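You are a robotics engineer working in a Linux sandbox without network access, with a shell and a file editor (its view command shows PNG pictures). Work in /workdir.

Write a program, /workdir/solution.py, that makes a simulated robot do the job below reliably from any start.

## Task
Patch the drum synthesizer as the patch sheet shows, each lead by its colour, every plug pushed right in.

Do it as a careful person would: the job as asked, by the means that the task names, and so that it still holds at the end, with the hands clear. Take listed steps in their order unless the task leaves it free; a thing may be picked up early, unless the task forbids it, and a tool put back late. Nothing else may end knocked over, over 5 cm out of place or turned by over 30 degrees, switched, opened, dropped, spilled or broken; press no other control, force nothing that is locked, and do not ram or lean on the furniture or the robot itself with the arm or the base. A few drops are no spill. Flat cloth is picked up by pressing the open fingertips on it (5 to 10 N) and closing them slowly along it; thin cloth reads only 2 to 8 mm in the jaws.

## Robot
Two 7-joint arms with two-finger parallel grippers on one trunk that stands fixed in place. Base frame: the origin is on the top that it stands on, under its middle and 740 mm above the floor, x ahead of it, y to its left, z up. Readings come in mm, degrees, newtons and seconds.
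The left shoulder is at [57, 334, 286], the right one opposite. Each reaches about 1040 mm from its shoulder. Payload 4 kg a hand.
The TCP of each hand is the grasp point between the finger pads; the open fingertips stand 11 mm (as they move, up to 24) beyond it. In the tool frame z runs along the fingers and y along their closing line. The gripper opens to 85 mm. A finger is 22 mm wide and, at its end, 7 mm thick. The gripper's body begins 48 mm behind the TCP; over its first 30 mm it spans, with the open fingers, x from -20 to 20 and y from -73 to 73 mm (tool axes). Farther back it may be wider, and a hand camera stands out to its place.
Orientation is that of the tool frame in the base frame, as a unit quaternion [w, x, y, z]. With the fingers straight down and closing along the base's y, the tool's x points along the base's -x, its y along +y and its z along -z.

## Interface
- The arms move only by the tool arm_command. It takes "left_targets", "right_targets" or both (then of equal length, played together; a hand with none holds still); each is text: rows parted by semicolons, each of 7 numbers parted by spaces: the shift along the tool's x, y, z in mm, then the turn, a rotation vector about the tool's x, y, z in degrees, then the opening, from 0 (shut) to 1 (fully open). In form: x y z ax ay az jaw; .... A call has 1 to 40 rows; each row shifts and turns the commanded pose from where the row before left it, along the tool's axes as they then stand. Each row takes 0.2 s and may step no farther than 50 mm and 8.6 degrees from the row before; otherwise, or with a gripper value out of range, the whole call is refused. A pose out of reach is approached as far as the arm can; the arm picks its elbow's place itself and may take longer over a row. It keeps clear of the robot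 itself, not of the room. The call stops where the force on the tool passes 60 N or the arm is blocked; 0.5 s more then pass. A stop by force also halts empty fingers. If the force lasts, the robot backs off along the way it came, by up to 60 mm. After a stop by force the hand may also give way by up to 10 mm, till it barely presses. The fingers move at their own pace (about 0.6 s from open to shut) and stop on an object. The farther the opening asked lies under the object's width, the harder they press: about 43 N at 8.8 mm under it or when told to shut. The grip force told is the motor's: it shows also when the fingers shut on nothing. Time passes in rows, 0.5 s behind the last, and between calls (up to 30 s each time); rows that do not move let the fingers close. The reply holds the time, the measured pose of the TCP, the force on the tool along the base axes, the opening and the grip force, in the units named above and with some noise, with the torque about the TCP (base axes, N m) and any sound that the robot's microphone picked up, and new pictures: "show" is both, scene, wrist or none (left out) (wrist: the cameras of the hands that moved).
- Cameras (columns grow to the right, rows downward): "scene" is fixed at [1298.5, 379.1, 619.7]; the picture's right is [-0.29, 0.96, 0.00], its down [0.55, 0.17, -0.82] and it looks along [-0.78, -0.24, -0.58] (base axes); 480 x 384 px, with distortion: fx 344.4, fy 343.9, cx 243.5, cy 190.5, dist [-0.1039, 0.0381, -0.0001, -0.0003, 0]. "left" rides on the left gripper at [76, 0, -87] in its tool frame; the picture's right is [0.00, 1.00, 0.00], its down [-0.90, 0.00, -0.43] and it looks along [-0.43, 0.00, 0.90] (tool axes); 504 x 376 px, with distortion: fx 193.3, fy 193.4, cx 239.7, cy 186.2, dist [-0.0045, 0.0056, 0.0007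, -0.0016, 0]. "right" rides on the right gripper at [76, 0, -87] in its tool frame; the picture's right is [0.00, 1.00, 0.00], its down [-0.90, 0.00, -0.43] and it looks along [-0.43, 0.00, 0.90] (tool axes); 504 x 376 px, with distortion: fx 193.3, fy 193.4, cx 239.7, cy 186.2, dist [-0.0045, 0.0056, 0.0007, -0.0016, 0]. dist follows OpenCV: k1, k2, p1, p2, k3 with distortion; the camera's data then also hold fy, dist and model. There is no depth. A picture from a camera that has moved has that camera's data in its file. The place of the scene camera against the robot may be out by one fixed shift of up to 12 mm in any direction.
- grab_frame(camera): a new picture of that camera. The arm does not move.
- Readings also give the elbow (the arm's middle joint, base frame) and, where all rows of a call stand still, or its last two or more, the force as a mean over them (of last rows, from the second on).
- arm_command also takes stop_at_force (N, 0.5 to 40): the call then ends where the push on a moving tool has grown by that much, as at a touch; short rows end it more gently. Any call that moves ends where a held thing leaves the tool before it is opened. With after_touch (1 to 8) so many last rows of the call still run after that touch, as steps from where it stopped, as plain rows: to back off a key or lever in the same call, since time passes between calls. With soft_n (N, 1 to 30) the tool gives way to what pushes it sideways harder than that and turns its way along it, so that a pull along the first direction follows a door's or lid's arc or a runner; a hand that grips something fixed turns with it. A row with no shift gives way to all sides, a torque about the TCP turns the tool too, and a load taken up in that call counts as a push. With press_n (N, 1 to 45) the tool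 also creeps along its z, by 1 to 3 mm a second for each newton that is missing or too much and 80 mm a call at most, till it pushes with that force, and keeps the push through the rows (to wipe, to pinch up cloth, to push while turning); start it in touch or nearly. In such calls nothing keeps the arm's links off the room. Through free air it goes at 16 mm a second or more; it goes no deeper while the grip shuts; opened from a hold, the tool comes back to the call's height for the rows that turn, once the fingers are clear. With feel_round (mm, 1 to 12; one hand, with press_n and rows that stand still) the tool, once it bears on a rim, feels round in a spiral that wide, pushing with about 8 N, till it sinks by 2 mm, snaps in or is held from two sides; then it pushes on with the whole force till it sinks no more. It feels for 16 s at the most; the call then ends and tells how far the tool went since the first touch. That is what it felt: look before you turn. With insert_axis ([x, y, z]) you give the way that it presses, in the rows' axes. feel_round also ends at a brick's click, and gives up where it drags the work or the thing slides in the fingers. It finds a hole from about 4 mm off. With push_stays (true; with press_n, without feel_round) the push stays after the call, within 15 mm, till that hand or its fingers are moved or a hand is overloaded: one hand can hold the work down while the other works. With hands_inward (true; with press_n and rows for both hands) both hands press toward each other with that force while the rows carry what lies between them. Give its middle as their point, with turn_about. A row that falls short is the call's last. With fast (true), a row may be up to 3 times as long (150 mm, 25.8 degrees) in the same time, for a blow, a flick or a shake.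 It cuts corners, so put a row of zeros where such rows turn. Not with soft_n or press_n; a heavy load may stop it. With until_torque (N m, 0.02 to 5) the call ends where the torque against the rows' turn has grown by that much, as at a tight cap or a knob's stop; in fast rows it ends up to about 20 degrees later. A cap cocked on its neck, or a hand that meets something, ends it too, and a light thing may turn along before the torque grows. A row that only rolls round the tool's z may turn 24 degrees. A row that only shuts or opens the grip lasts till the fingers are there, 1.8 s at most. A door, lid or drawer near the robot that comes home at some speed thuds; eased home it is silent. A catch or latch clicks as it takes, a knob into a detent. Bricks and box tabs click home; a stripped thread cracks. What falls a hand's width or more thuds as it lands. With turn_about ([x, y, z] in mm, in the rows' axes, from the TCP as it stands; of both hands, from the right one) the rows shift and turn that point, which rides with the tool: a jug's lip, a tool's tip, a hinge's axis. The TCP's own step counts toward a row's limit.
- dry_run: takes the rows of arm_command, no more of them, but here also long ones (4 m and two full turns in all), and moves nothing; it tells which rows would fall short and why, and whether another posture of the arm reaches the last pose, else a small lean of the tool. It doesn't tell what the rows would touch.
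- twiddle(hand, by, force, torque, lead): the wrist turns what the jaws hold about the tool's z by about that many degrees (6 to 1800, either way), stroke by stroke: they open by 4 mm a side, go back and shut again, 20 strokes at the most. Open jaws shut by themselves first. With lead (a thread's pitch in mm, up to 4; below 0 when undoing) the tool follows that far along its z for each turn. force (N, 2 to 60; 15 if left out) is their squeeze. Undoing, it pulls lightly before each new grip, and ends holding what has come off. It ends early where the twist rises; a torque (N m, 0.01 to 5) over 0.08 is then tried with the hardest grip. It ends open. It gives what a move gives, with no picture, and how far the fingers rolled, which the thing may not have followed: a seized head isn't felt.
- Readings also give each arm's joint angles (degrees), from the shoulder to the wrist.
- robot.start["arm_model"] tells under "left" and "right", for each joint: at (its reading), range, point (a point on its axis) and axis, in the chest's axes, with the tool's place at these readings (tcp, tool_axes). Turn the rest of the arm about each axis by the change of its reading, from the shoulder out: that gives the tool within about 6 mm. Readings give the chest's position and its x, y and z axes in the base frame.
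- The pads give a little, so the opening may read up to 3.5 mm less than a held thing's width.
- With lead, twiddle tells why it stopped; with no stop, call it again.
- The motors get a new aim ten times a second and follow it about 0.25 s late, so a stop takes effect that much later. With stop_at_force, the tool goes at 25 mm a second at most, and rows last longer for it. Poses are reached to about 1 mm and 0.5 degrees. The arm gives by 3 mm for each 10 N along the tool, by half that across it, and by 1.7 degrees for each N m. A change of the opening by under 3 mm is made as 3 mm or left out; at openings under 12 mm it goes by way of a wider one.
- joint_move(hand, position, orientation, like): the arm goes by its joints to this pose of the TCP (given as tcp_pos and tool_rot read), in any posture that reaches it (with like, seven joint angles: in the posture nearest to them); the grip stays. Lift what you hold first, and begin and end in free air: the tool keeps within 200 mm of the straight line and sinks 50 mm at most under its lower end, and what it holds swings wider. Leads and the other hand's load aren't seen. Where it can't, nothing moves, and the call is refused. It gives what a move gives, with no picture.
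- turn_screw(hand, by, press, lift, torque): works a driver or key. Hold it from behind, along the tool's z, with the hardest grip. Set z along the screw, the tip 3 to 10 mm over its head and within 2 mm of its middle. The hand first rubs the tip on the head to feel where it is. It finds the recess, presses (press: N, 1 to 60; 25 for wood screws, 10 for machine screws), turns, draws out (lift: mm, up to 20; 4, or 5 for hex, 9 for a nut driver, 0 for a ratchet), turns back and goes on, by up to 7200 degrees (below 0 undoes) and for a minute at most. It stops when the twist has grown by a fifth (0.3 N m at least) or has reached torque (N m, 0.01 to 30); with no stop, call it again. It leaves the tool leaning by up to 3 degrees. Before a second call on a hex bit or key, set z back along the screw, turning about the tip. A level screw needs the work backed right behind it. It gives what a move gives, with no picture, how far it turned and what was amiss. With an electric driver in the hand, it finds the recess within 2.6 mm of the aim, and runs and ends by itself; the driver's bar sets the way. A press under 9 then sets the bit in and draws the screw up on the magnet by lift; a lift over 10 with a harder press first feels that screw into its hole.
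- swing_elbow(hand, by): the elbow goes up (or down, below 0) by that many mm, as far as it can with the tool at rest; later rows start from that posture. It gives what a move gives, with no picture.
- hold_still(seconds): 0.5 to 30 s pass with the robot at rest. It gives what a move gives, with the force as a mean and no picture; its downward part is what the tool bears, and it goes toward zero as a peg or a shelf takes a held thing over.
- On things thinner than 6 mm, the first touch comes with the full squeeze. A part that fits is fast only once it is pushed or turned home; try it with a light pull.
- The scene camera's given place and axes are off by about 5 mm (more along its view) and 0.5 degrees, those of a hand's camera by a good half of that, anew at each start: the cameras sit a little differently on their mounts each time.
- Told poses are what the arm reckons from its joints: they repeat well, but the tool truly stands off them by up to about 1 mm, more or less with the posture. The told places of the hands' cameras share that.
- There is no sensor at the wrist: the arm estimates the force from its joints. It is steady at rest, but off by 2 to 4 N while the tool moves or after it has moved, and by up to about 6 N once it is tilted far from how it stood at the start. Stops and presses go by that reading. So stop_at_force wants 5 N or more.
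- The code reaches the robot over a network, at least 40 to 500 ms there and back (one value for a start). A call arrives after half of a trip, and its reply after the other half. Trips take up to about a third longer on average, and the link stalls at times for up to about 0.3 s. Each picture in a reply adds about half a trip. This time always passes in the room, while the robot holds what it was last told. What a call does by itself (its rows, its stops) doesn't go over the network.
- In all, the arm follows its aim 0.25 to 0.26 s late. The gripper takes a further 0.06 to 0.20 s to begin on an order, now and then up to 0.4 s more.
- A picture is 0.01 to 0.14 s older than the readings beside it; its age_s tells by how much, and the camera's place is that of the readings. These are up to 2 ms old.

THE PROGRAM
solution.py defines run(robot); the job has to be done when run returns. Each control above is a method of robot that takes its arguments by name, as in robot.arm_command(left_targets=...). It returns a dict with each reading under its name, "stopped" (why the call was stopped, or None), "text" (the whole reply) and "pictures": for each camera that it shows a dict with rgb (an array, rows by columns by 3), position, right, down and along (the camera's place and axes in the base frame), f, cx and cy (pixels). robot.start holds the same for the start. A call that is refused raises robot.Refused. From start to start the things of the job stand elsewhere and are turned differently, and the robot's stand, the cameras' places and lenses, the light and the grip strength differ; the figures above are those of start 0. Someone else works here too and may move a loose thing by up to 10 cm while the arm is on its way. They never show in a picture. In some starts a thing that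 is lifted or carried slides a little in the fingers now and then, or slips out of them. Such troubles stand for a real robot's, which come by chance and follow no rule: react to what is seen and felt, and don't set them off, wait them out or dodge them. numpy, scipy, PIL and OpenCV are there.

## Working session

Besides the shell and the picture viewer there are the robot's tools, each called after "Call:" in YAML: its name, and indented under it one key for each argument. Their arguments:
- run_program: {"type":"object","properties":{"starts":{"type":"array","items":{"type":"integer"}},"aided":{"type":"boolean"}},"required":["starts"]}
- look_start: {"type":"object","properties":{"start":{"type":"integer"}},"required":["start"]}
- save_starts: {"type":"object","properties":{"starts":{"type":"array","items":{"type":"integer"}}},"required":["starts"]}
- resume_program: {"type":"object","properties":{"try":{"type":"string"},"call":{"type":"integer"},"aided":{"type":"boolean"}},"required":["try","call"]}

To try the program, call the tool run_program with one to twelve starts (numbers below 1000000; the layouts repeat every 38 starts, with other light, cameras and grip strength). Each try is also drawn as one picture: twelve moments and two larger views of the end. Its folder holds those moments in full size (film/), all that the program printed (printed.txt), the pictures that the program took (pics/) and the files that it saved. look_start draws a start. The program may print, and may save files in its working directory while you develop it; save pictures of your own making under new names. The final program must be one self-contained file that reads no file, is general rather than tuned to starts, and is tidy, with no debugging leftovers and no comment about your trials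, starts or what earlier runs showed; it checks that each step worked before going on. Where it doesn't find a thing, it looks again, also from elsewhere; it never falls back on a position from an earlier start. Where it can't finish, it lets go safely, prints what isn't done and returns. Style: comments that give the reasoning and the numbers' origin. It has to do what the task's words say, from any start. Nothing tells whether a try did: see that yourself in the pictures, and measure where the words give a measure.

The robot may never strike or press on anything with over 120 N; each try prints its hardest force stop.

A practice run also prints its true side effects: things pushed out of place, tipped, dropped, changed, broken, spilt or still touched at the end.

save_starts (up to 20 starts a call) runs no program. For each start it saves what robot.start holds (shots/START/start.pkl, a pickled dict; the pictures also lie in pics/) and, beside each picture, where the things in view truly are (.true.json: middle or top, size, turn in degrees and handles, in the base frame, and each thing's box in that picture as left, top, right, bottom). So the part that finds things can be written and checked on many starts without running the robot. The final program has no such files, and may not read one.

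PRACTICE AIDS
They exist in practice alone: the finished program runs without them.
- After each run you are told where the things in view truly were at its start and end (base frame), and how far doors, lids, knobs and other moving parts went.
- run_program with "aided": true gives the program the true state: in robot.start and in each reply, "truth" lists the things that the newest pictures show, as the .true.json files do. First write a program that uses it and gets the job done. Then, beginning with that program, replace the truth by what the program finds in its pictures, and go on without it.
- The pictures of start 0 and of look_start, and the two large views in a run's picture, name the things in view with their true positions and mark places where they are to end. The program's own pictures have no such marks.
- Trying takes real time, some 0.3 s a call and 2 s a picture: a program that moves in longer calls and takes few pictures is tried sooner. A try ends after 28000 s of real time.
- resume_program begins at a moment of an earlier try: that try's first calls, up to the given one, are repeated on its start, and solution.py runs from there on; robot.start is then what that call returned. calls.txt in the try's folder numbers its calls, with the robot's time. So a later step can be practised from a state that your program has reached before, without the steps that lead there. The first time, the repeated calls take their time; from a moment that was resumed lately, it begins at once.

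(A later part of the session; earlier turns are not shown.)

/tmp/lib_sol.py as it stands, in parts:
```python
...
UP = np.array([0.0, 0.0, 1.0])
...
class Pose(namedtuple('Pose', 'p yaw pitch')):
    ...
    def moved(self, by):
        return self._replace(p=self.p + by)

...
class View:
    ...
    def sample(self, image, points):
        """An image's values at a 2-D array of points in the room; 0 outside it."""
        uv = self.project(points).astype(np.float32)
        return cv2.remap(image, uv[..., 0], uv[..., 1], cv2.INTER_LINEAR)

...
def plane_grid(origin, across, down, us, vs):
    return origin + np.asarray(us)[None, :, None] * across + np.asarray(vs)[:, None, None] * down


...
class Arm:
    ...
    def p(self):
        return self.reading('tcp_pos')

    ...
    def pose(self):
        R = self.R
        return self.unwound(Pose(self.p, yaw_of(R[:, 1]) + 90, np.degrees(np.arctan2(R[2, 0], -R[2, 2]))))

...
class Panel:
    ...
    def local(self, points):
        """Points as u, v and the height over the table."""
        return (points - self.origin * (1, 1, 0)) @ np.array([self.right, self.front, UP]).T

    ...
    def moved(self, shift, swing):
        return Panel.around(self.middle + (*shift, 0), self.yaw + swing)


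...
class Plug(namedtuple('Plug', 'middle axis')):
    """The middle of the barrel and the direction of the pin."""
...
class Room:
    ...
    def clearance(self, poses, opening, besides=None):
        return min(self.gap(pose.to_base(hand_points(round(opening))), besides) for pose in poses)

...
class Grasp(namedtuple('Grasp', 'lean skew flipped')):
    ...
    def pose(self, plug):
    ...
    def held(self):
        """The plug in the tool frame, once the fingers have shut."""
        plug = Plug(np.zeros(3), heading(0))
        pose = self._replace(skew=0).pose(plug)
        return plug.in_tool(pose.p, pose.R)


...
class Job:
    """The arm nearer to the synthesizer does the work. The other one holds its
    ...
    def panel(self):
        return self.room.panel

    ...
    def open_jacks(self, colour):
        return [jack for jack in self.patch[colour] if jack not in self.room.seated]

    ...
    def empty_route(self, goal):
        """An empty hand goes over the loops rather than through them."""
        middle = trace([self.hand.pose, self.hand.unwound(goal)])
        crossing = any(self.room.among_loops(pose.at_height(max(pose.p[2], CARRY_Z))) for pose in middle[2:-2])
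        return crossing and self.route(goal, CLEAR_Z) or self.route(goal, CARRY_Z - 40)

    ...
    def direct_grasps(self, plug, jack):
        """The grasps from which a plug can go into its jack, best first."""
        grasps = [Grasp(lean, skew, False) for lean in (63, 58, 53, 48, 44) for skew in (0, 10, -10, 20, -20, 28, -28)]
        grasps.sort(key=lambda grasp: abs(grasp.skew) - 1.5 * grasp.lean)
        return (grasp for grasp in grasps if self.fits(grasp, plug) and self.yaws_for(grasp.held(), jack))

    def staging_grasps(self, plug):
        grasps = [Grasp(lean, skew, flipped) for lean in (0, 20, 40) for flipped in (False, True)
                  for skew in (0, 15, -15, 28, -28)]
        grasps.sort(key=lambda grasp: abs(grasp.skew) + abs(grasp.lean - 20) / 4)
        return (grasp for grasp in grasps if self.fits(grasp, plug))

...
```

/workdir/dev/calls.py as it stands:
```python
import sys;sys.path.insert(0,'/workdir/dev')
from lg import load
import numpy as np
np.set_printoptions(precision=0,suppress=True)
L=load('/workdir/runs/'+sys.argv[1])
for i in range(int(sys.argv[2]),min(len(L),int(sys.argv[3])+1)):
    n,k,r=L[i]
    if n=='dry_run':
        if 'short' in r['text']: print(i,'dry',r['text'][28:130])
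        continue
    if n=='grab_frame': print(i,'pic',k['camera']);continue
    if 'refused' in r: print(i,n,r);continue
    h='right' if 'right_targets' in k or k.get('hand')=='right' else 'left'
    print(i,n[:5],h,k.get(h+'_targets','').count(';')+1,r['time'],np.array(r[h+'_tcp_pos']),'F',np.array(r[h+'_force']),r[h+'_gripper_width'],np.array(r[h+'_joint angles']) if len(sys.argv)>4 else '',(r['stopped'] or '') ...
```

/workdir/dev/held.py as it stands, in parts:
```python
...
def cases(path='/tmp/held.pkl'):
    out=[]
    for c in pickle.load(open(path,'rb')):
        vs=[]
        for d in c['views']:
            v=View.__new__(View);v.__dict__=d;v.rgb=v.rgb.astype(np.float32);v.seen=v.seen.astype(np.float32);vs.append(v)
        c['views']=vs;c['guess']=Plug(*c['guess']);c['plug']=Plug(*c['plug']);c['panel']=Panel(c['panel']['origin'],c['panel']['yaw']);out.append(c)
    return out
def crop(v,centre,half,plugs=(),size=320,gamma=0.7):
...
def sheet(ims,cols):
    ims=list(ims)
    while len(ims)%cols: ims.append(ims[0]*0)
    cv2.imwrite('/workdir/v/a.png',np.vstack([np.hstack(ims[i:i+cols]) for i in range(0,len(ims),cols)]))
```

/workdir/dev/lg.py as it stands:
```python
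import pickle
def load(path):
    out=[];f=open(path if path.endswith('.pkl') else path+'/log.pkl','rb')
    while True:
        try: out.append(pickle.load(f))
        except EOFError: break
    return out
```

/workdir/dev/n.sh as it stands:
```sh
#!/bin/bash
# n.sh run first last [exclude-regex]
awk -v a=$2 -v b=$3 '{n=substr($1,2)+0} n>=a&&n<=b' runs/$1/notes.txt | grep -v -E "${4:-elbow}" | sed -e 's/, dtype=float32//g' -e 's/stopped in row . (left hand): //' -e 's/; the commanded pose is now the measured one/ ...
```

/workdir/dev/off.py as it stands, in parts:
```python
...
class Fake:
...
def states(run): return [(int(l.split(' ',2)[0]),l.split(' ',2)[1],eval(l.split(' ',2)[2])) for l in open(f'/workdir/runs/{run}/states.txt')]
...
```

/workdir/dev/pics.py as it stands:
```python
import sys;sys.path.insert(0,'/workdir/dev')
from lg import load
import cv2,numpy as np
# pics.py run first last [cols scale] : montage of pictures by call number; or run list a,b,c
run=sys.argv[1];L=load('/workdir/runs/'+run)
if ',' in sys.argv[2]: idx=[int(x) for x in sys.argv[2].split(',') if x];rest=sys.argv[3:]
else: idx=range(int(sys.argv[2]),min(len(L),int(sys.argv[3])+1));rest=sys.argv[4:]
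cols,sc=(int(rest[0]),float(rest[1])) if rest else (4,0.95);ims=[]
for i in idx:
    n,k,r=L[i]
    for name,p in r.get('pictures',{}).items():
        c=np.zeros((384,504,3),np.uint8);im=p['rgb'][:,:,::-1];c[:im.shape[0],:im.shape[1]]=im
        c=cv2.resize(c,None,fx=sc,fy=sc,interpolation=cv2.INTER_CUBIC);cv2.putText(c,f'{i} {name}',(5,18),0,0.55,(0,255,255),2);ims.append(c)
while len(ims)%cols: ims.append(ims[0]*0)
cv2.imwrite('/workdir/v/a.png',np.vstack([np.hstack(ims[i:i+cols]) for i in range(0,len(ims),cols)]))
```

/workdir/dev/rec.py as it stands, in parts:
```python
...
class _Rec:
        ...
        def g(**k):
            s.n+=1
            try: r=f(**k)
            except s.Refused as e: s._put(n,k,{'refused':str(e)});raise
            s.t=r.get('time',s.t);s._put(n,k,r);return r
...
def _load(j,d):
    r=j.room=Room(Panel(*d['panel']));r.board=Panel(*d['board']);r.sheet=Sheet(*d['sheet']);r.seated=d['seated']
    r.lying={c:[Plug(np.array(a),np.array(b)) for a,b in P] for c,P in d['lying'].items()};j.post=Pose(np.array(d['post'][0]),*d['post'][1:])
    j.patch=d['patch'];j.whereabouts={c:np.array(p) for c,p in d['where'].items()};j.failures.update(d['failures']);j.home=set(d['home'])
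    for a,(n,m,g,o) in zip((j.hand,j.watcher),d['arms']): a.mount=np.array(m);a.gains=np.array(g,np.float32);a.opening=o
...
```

View /workdir/v/a.png

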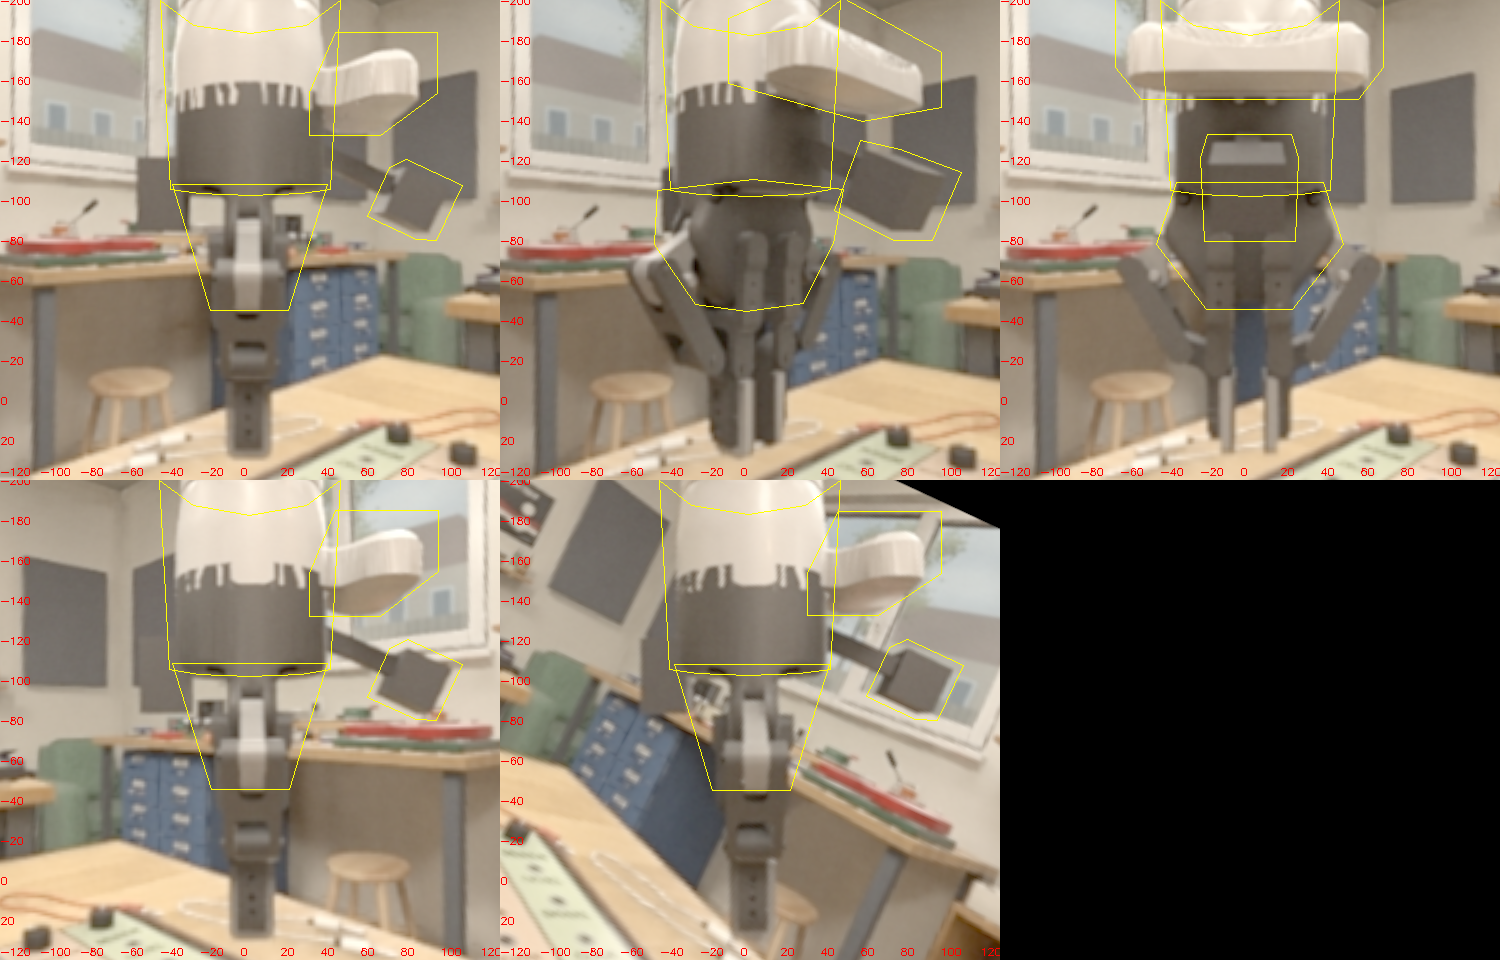

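```bash
cd /workdir && cat > dev/why.py <<'E'
exec(open('/workdir/dev/off.py').read())
exec(open('/workdir/dev/rec.py').read().split('_STATE=None')[0].split('def _pan')[1].join(['def _pan','']))
def job_at(run,c):
    L=load('/workdir/runs/'+run);rd=dict(L[0][2])
    for n,k,r in L[1:c+1]:
        if n!='dry_run' and 'refused' not in r: rd.update(r)
    rd['arm_model']=L[0][2]['arm_model']
    j=Job(Fake(rd));S=states(run);_load(j,[s for s in S if s[0]>c][0][2]);return j
if __name__=='__main__':
    j=job_at(sys.argv[1],int(sys.argv[2]));col=sys.argv[3];j.hand.opening=50;j.hand.reaches=lambda *a:True
    print(j.hand.pose,j.room.clearance([j.hand.pose],50),{c:[j.panel.local(p.middle).round() for p in P] for c,P in j.room.lying.items()})
    for plug in j.room.lying[col]:
        for name,G in (('direct',j.direct_grasps(plug,j.open_jacks(col)[0])),('stage',j.staging_grasps(plug))):
            G=list(G);print(name,len(G),[(tuple(g),j.empty_route(g.pose(plug).moved(UP*60)) is not None) for g in G[:6]])
E
python dev/why.py 018_start4 311 purple; python dev/why.py 018_start10 471 red; python dev/why.py 018_start10 430 yellow;  python dev/calls.py 018_start4 320 324
```

```text
Pose(p=array([474.8, -36.4, 179.8]), yaw=np.float64(-45.900317807596885), pitch=np.float64(-18.717196930809102)) 100.27889667572866 {'red': [array([ 291., -112.,    6.]), array([ 354., -137.,    6.])], 'white': [array([411., -66.,   7.]), array([394.,  -9.,   6.])], 'yellow': [array([-139.,   67.,   23.])], 'blue': [], 'green': [], 'purple': [array([-142.,   52.,   26.])]}
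direct 0 []
stage 0 []
Pose(p=array([738.6, 495.8, 110.5]), yaw=np.float64(-46.12055774612983), pitch=np.float64(45.662193954621635)) 113.73149769060343 {'red': [array([341.,  25.,  10.])], 'white': [array([347.,  53.,  11.]), array([322., -13.,  11.])], 'yellow': [array([-142.,   75.,   20.])], 'blue': [], 'green': [], 'purple': [array([-149.,   61.,   25.])]}
direct 0 []
stage 0 []
Pose(p=array([532.4,   4. , 173.9]), yaw=np.float64(-45.865423466028965), pitch=np.float64(-16.17986094311262)) 85.6918999528604 {'red': [array([341.,  25.,   9.])], 'white': [array([347.,  53.,  11.]), array([322., -13.,  11.])], 'yellow': [array([-142.,   75.,   19.])], 'blue': [], 'green': [], 'purple': [array([-149.,   60.,   25.])]}
direct 0 []
stage 0 []
320 pic left
321 dry row 2 (row 2: joint 6 at its end (1 is at the shoulder); short by 29.0 mm and 1.0 degrees; no clear po
323 arm_c left 6 542.5 [474. -40. 326.] F [ 0. -1. -2.] 50.4   
```

```bash
cd /workdir && grep -h " grip " runs/018_start{0,4,10,19,25,31}/notes.txt | awk '{printf "%s ",$5} END{print ""}' | cut -c1-600; python dev/t_held.py 018_start0 018_start4 018_start10 018_start31 018_start25 018_start19 | cut -c1-140
```

```text
42.2 43.1 43.1 43.4 43.1 43.1 42.8 43.0 42.6 42.5 43.2 33.6 34.0 34.1 33.5 33.6 33.6 33.3 34.3 33.9 33.8 33.4 33.6 34.1 33.6 33.5 33.7 34.0 33.8 33.3 32.7 33.0 32.6 33.0 32.7 32.8 30.9 30.9 31.3 30.3 30.7 30.7 31.3 31.4 31.1 31.3 30.9 30.5 30.9 31.6 30.7 30.6 30.5 31.0 30.7 31.0 31.1 30.4 30.7 30.9 30.7 30.3 31.4 30.6 30.9 30.7 30.6 30.8 30.7 31.1 30.7 30.6 31.0 30.6 30.9 31.0 31.0 31.0 
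018_start0 47 blue 63 err [-0.9  0.3  0.7] guess err [-0.5  0.5  0.5] tilt fit 1 guess 0 2
018_start0 85 blue 63 err [-1.3  0.8  0.4] guess err [-0.9  0.2  0.2] tilt fit 0 guess 1 1
018_start0 125 green 58 err [0.2 0.1 1.7] guess err [-0.6 -0.3 -0. ] tilt fit 1 guess 0 1
018_start0 168 green 63 err [0.8 0.7 2.3] guess err [ 0.3  0.4 -0.3] tilt fit 5 guess 0 2
018_start0 241 yellow 63 err [0.6 0.7 3.4] guess err [-0.9 -0.  -0.6] tilt fit 1 guess 0 1
018_start0 305 yellow 63 err [1.5 1.  3.3] guess err [0.4 0.1 1.3] tilt fit 2 guess 0 4
018_start0 341 purple no truth
018_start0 381 purple no truth
018_start0 452 red 63 err [ 0.1 -0.4  2.3] guess err [-0.9 -0.7 -1.2] tilt fit 4 guess 0 1
018_start0 537 white 63 err [ 0.2 -0.2 -0.6] guess err [ 1.4 -0.4  0.7] tilt fit 5 guess 0 0
018_start0 604 white 58 err [ 0.6 -0.6  1.5] guess err [ 9.  -1.   0.2] tilt fit 4 guess 0 4
018_start4 47 blue 53 err [-0.1  1.2 -0.4] guess err [-1.   0.2 -2.3] tilt fit 3 guess 0 2
018_start4 86 blue 63 err [ 0.1  0.4 -0.1] guess err [-0.1  0.7 -2.8] tilt fit 6 guess 0 5
018_start4 154 green 53 err [-0.1  0.5  0.4] guess err [-0.8 -0.1 -2.8] tilt fit 1 guess 0 1
018_start4 193 green 63 err [0.5 0.8 0.9] guess err [ 0.2  0.2 -0.8] tilt fit 3 guess 0 0
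018_start4 233 yellow 53 err [-0.3  0.6  0.2] guess err [-0.1 -0.2 -1.8] tilt fit 3 guess 0 1
018_start4 290 purple no truth
018_start4 346 red 63 err [-0.5  1.   0.4] guess err [ 0.   0.2 -1.2] tilt fit 3 guess 0 2
018_start4 516 white 63 err [ 0.2  0.6 -0.2] guess err [-0.   0.3 -2.6] tilt fit 5 guess 0 3
018_start4 559 white 63 err [ 0.5 -0.9 -0.1] guess err [ 0.5 -1.  -4.5] tilt fit 8 guess 0 8
018_start4 843 red 63 err [-1.9  0.4 -1.1] guess err [-4.9  1.6 -4.1] tilt fit 15 guess 0 6
018_start10 47 blue 58 err [-0.8 -0.2 -1.1] guess err [-1.4  0.3 -1. ] tilt fit 7 guess 0 1
018_start10 81 blue 63 err [ 2.2 -0.5  1.1] guess err [-0.6 -0.1  1.9] tilt fit 4 guess 0 5
018_start10 122 green 53 err [-0.7  0.1  1. ] guess err [-0.6 -0.2 -1.6] tilt fit 1 guess 0 3
018_start10 161 green 63 err [-1.4 -0.1  1.3] guess err [-0.7 -0.2  0.4] tilt fit 1 guess 0 1
018_start10 200 yellow 53 err [-0.4  1.3  1.3] guess err [-0.2  0.4 -0.8] tilt fit 2 guess 0 1
018_start10 281 purple no truth
018_start10 339 red 63 err [-0.5 -0.4  1. ] guess err [ 2.  -0.2  0.6] tilt fit 3 guess 0 4
018_start31 47 blue 63 err [-0.8 -0.5  0.8] guess err [-0.8  0.1  0.5] tilt fit 1 guess 0 1
018_start31 85 blue 63 err [-1.1 -0.3  0.5] guess err [-0.1  0.2  1.8] tilt fit 1 guess 0 1
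018_start31 123 green 53 err [ 0.3 -0.5  1.9] guess err [ 0.6 -0.2 -0.1] tilt fit 1 guess 0 1
018_start31 162 green 63 err [-0.  -0.2  1.3] guess err [-0.7  0.2  0. ] tilt fit 3 guess 0 3
018_start31 199 yellow 58 err [ 1.1 -0.5  4.6] guess err [0.4 0.5 0.7] tilt fit 5 guess 0 0
018_start31 257 purple no truth
018_start31 297 purple no truth
018_start31 334 red 63 err [-0.4 -0.9  1. ] guess err [-0.3 -0.6 -0.4] tilt fit 2 guess 0 1
018_start31 438 white 63 err [ 0.5 -0.4  0.3] guess err [ 0.5 -0.4 -0.5] tilt fit 1 guess 0 1
018_start31 494 white 58 err [ 0.4 -0.5  0.9] guess err [ 6.4 -0.4  0.2] tilt fit 4 guess 0 3
018_start31 503 white 58 err [ 0.1 -0.1  5.1] guess err [6.6 0.  0.4] tilt fit 7 guess 4 1
018_start31 739 yellow 63 err [ 0.2 -0.9  1.4] guess err [-1.9 -0.6  0.8] tilt fit 1 guess 0 5
018_start25 47 blue 58 err [ 0.5 -0.8  2.6] guess err [-1.6  0.2 -1.1] tilt fit 4 guess 0 2
018_start25 85 blue 63 err [ 0.1 -0.3  2.4] guess err [ 0.6 -0.3 -1.3] tilt fit 5 guess 0 2
018_start25 122 green 53 err [-0.6  0.8  1.6] guess err [-0.8  0.1 -1.1] tilt fit 8 guess 0 0
018_start25 160 green 63 err [-0.6 -0.5  1.5] guess err [-0.6  0.1 -1. ] tilt fit 5 guess 0 1
018_start25 198 yellow 53 err [-0.1 -0.2  2.1] guess err [-0.2  0.3 -0.4] tilt fit 8 guess 0 1
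018_start25 237 yellow 63 err [ 1.2 -0.6  2.4] guess err [0.9 0.3 0.9] tilt fit 3 guess 0 2
018_start25 245 yellow 63 err [ 1.7 -1.   3.8] guess err [ 1.2 -0.2  0.9] tilt fit 7 guess 3 6
018_start25 300 purple no truth
018_start25 338 purple no truth
018_start25 375 red 63 err [0.8 0.6 4. ] guess err [ 0.1  0.5 -0.1] tilt fit 2 guess 0 3
018_start25 421 red 63 err [-0.6 -1.2  1.9] guess err [-1.3  0.4 -1.2] tilt fit 5 guess 0 5
018_start19 48 blue 53 err [ 0.  -0.1  1.2] guess err [-0.3  0.1  0.1] tilt fit 1 guess 0 1
018_start19 84 blue 63 err [1.1 0.5 2.2] guess err [-0.4  0.3  0.5] tilt fit 6 guess 0 2
018_start19 96 blue 63 err [ 1.1 -0.2  5.8] guess err [5.3 0.3 4.5] tilt fit 1 guess 5 17
018_start19 109 blue 63 err [ 2.9 -1.1  6.8] guess err [ 7.  -0.5  5.5] tilt fit 24 guess 4 32
018_start19 145 green 53 err [-0.2  0.3  0.8] guess err [ 0.5  0.5 -0.4] tilt fit 1 guess 0 1
018_start19 221 yellow 53 err [0.3 0.  2. ] guess err [1.5 0.3 0.6] tilt fit 4 guess 0 1
018_start19 281 yellow 53 err [ 0.8 -0.7  3.1] guess err [ 0.3 -0.1 -0.6] tilt fit 2 guess 0 2
018_start19 321 purple no truth
{'name': 'synth lead plug', 'centre': [603.0, 101.0, 174.0], 'size': [14.0, 14.0, 68.0], 'yaw': -48.0, 'tilt': 2, 'foot_top_z': [140.0, 209.
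```

```bash
cd /workdir && cat > /tmp/p.py <<'E'
exec(open('/workdir/dev/held.py').read())
C=cases();ims=[]
for c in C[1:60:4][:12]:
    g=c['guess']
    for v,half in zip(c['views'],(45,36)):
        im=crop(v,g.middle+g.axis*14,half,[],250);cv2.putText(im,c['run'][9:]+' %d'%c['call'],(3,14),0,0.45,(0,255,255),1);ims.append(im)
sheet(ims,6)
E
python /tmp/p.py
```

```text
(no output)
```

View /workdir/v/a.png

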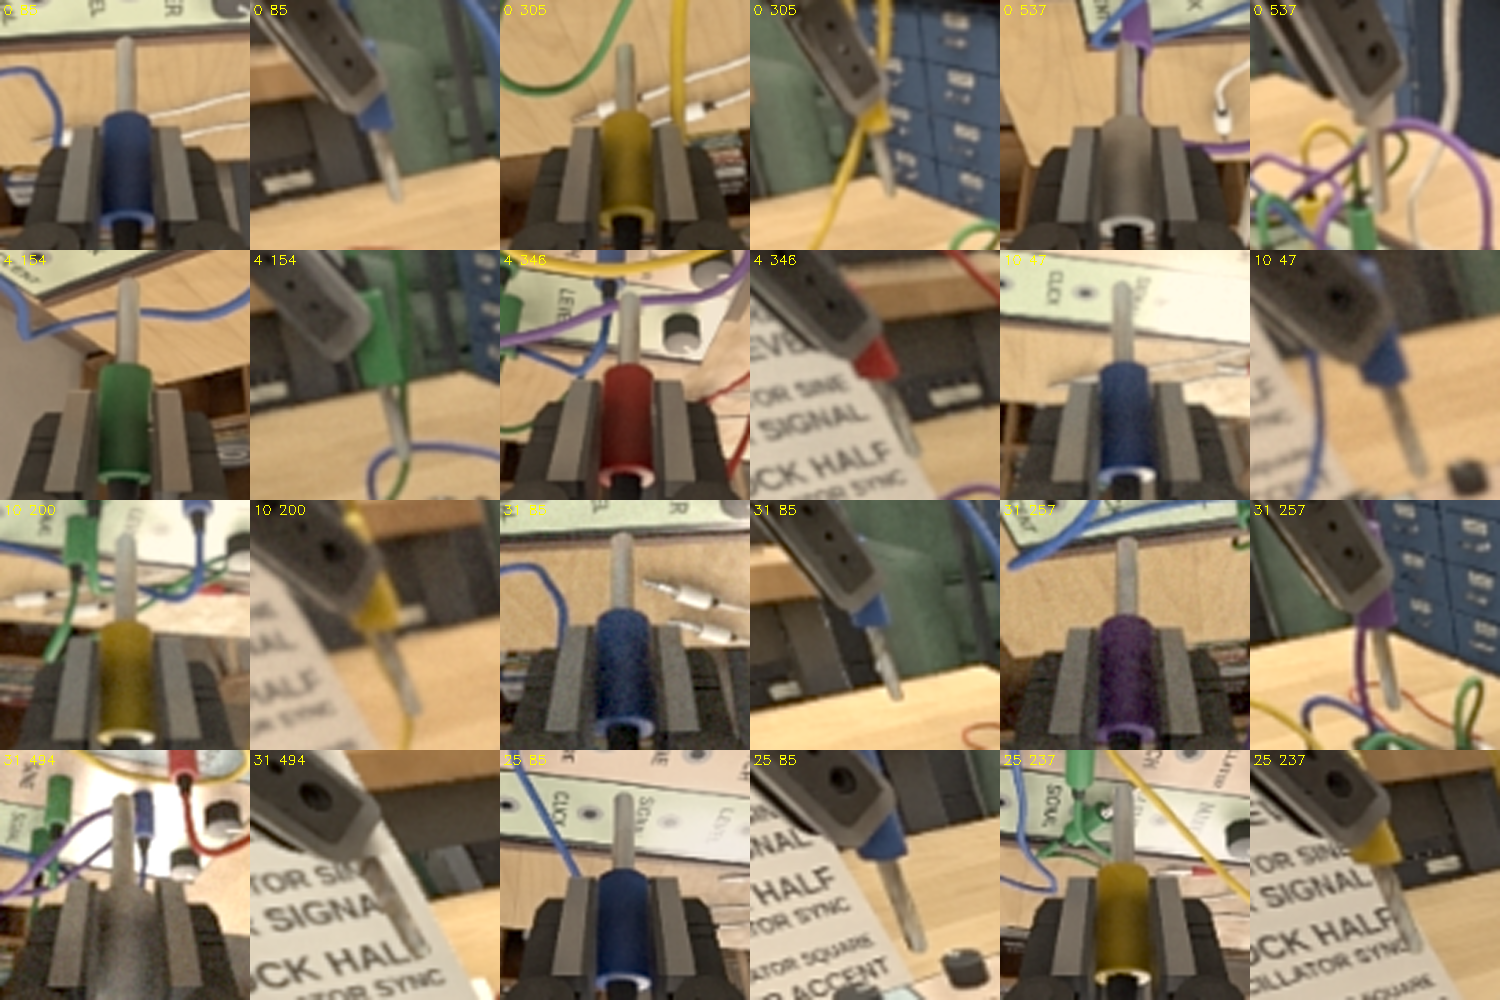

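```bash
cd /workdir && dev/n.sh 018_start4 547 572 elbow 210; dev/n.sh 018_start31 482 517 elbow 210; python dev/calls.py 018_start4 560 572 | cut -c1-200; python dev/pics.py 018_start4 555,556,557,558,559,574,575,576,577,578,579 3 1.0; cp v/a.png v/b.png;  python dev/pics.py 018_start31 490 522 3 1.0
```

```text
#547 856s take white [366.1 32.3 8. ] [32.4 94.4 -6.8] [-1.2 -0.1 0. ] [2.5] Grasp(lean=63, skew=0, flipped=False)
#550 861s grip 14.00 33.8 [ 1.5 -0.6 2.6] [ 1.4 0.9 -2.9]
#553 865s carry (0, 1) -111.89 190.00 1 [(58.179776293765016)]
#559 894s follow 4 [5, 7] [0.5 0.6] 0.03 0.14
#559 894s held white [ 0.1 -0.1 5.8] [ 1.5 -7.9] [[ 0. 52. 9. 8. 5. 32. -42. 40.] [-13. 21. 41. 11. 8. 29. -31. 40.]] [522.6 85.7 184.4] [ -7.6 -11.4 -99.1]
#562 912s entry (0, 1) -34.92 [ -2.8 -3.5 -23.5] [-2. -1.4 -1.5] [ 3.4 -0.3 -1.4] the held thing left the tool
#567 919s press -27.50 14.00 13.50 [-0.1 -1.3] [-2.4 0. 12.8] heard: snap None
#569 922s touch -27.50 [ 2. -2.8 -2.1]
#571 925s TROUBLE white the plug is not in its jack
#482 1097s take white [365.1 59.5 7.5] [53.5 84.4 -3.5] [-0.9 1.6 -0. ] [2.9] Grasp(lean=58, skew=0, flipped=False)
#485 1104s grip 14.10 31.0 [ 0.1 -0.5 -0.1] [ 0.2 -1.6 1.3]
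#488 1108s carry (0, 1) -115.35 190.00 1 [(52.06534616292551)]
#494 1140s follow 4 [5, 4] [0.2 1. ] 0.02 0.19
#494 1140s held white [-6.3 -0.1 1.5] [-0.6 -4. ] [[ 0. 54. 30. 0. 7. 38. -59. 40.] [-17. 27. 40. 31. -2. 40. -33. 38.]] [556.1 115.2 190.6] [ -2.4 -6.3 -99.8]
#495 1145s stop the force on the tool changed by as muc [548.5 96.9 129.7] -115.14 -36.09 [ 1.9 -1.4 -0.9] to [547.5 97.5 120.1]
#496 1146s stop F [548.5 97.1 129.7] -115.14 -36.09 [ 1.6 -0.5 -1.1] to [547.5 97.5 120.1]
#498 1146s carry (0, 1) -145.35 190.00 0 [(24.140068235373803)]
#503 1157s follow 4 [4, 4] [0.5 1.2] -0.09 0.05
#503 1157s held white [-0.7 0.1 2.9] [0.1 6.5] [[ 0. 57. 20. 0. -18. 29. -54. 40.] [ -7. 51. 38. 35. 14. 29. 15. 38.]] [557.3 115.2 185.2] [ 9.5 6.2 -99.4]
#504 1162s stop the force on the tool changed by as muc [540.4 103.6 130.3] -145.25 -29.95 [ 0.9 -1.5 -2.1] to [539.7 102.7 121.6]
#507 1175s entry (0, 1) -29.56 [ 5.1 3. -16.5] [ 1. -3.1 -0.6] [ 1.1 0. -1.2] sank
#512 1184s press -14.00 10.70 13.30 [ 1.3 -0.3] [-6.2 3.2 27.6] None
#514 1188s touch -14.60 [ 0.9 -0.8 0.9]
#516 1190s TROUBLE white the plug is not in its jack
560 arm_c left 13 898.6 [512.  60. 125.] F [ 0.  0. -1.] 14.0   
561 arm_c left 2 899.7 [512.  60. 126.] F [ 1.  0. -2.] 14.0   
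562 arm_c left 2 911.6 [510.  54.  97.] F [ 3. -0. -1.] 0.0  stopped in row 2 (left hand): the held thing left the tool; the commanded pose is now the  ['the left tool went since the first touch: [-1.
563 arm_c left 1 912.8 [511.  54.  97.] F [ 4. -0. -1.] 20.0   
565 arm_c left 11 915.8 [519.  82. 126.] F [ 2. -0. -3.] 20.0   
566 arm_c left 1 917.0 [519.  82. 125.] F [ 2. -0. -1.] 14.0   
567 arm_c left 8 919.3 [520.  80.  86.] F [-2.  0. 13.] 13.5   ['heard: snap']
568 arm_c left 2 920.3 [520.  80.  86.] F [-0. -3.  7.] 13.5   
569 arm_c left 10 922.3 [520.  80.  86.] F [ 2. -3. -2.] 13.5  stopped in row 7 (left hand): the force on the tool changed by as much as was asked; the c 
570 arm_c left 2 923.3 [520.  80.  86.] F [ 3. -6. -4.] 13.5   
571 arm_c left 1 924.8 [520.  80.  86.] F [ 1. -0. -2.] 20.0   
```

View /workdir/v/b.png

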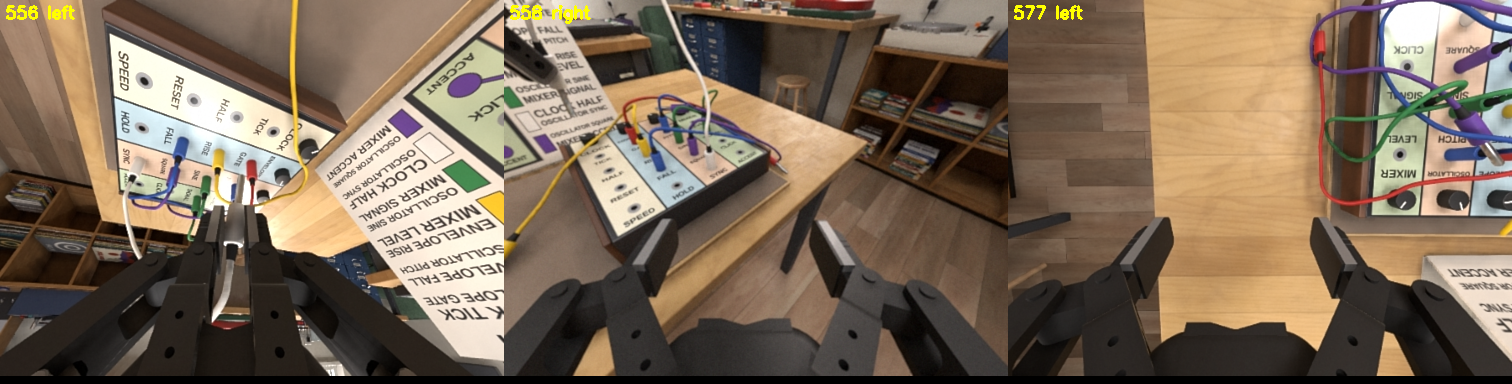

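View /workdir/v/a.png

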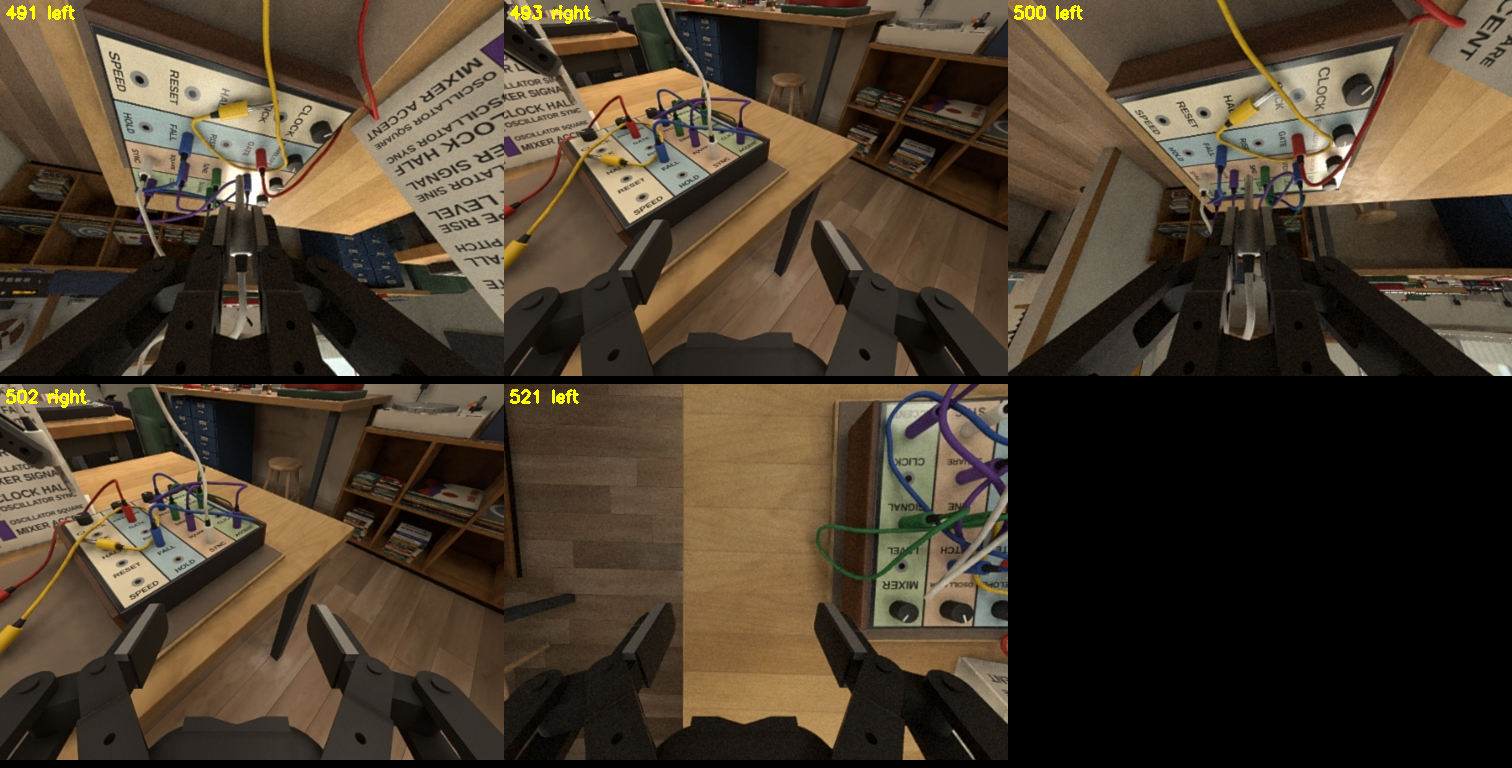

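```bash
cd /workdir && cat > /tmp/p.py <<'E'
exec(open('/workdir/dev/held.py').read())
C=[c for c in cases() if c['T']];ims=[]
for c in C[::2][:24]:
    v=c['views'][0];g=c['guess'];cen=np.array(c['T']['centre']);t=Plug(cen-g.axis*10,g.axis)
    # strip along the axis
    s=np.arange(50,-26,-0.2);y=np.arange(-12,12.01,0.2)
    near=-c['frame'][2] if (v.position-g.middle)@c['frame'][2]<0 else c['frame'][2]
    G=plane_grid(g.middle,c['frame'][1],g.axis,y,s)
    im=np.ascontiguousarray((255*np.clip(v.sample(v.rgb,G)/255,0,1)**0.6).astype(np.uint8)[:,:,::-1])
    cv2.putText(im,c['run'][9:]+' %d'%c['call'],(3,14),0,0.45,(0,255,255),1);ims.append(im)
sheet(ims,12)
print((v.position-g.middle)@c['frame'].T)
E
python /tmp/p.py
```

```text
[ -63.8   -1.2 -121.2]
```

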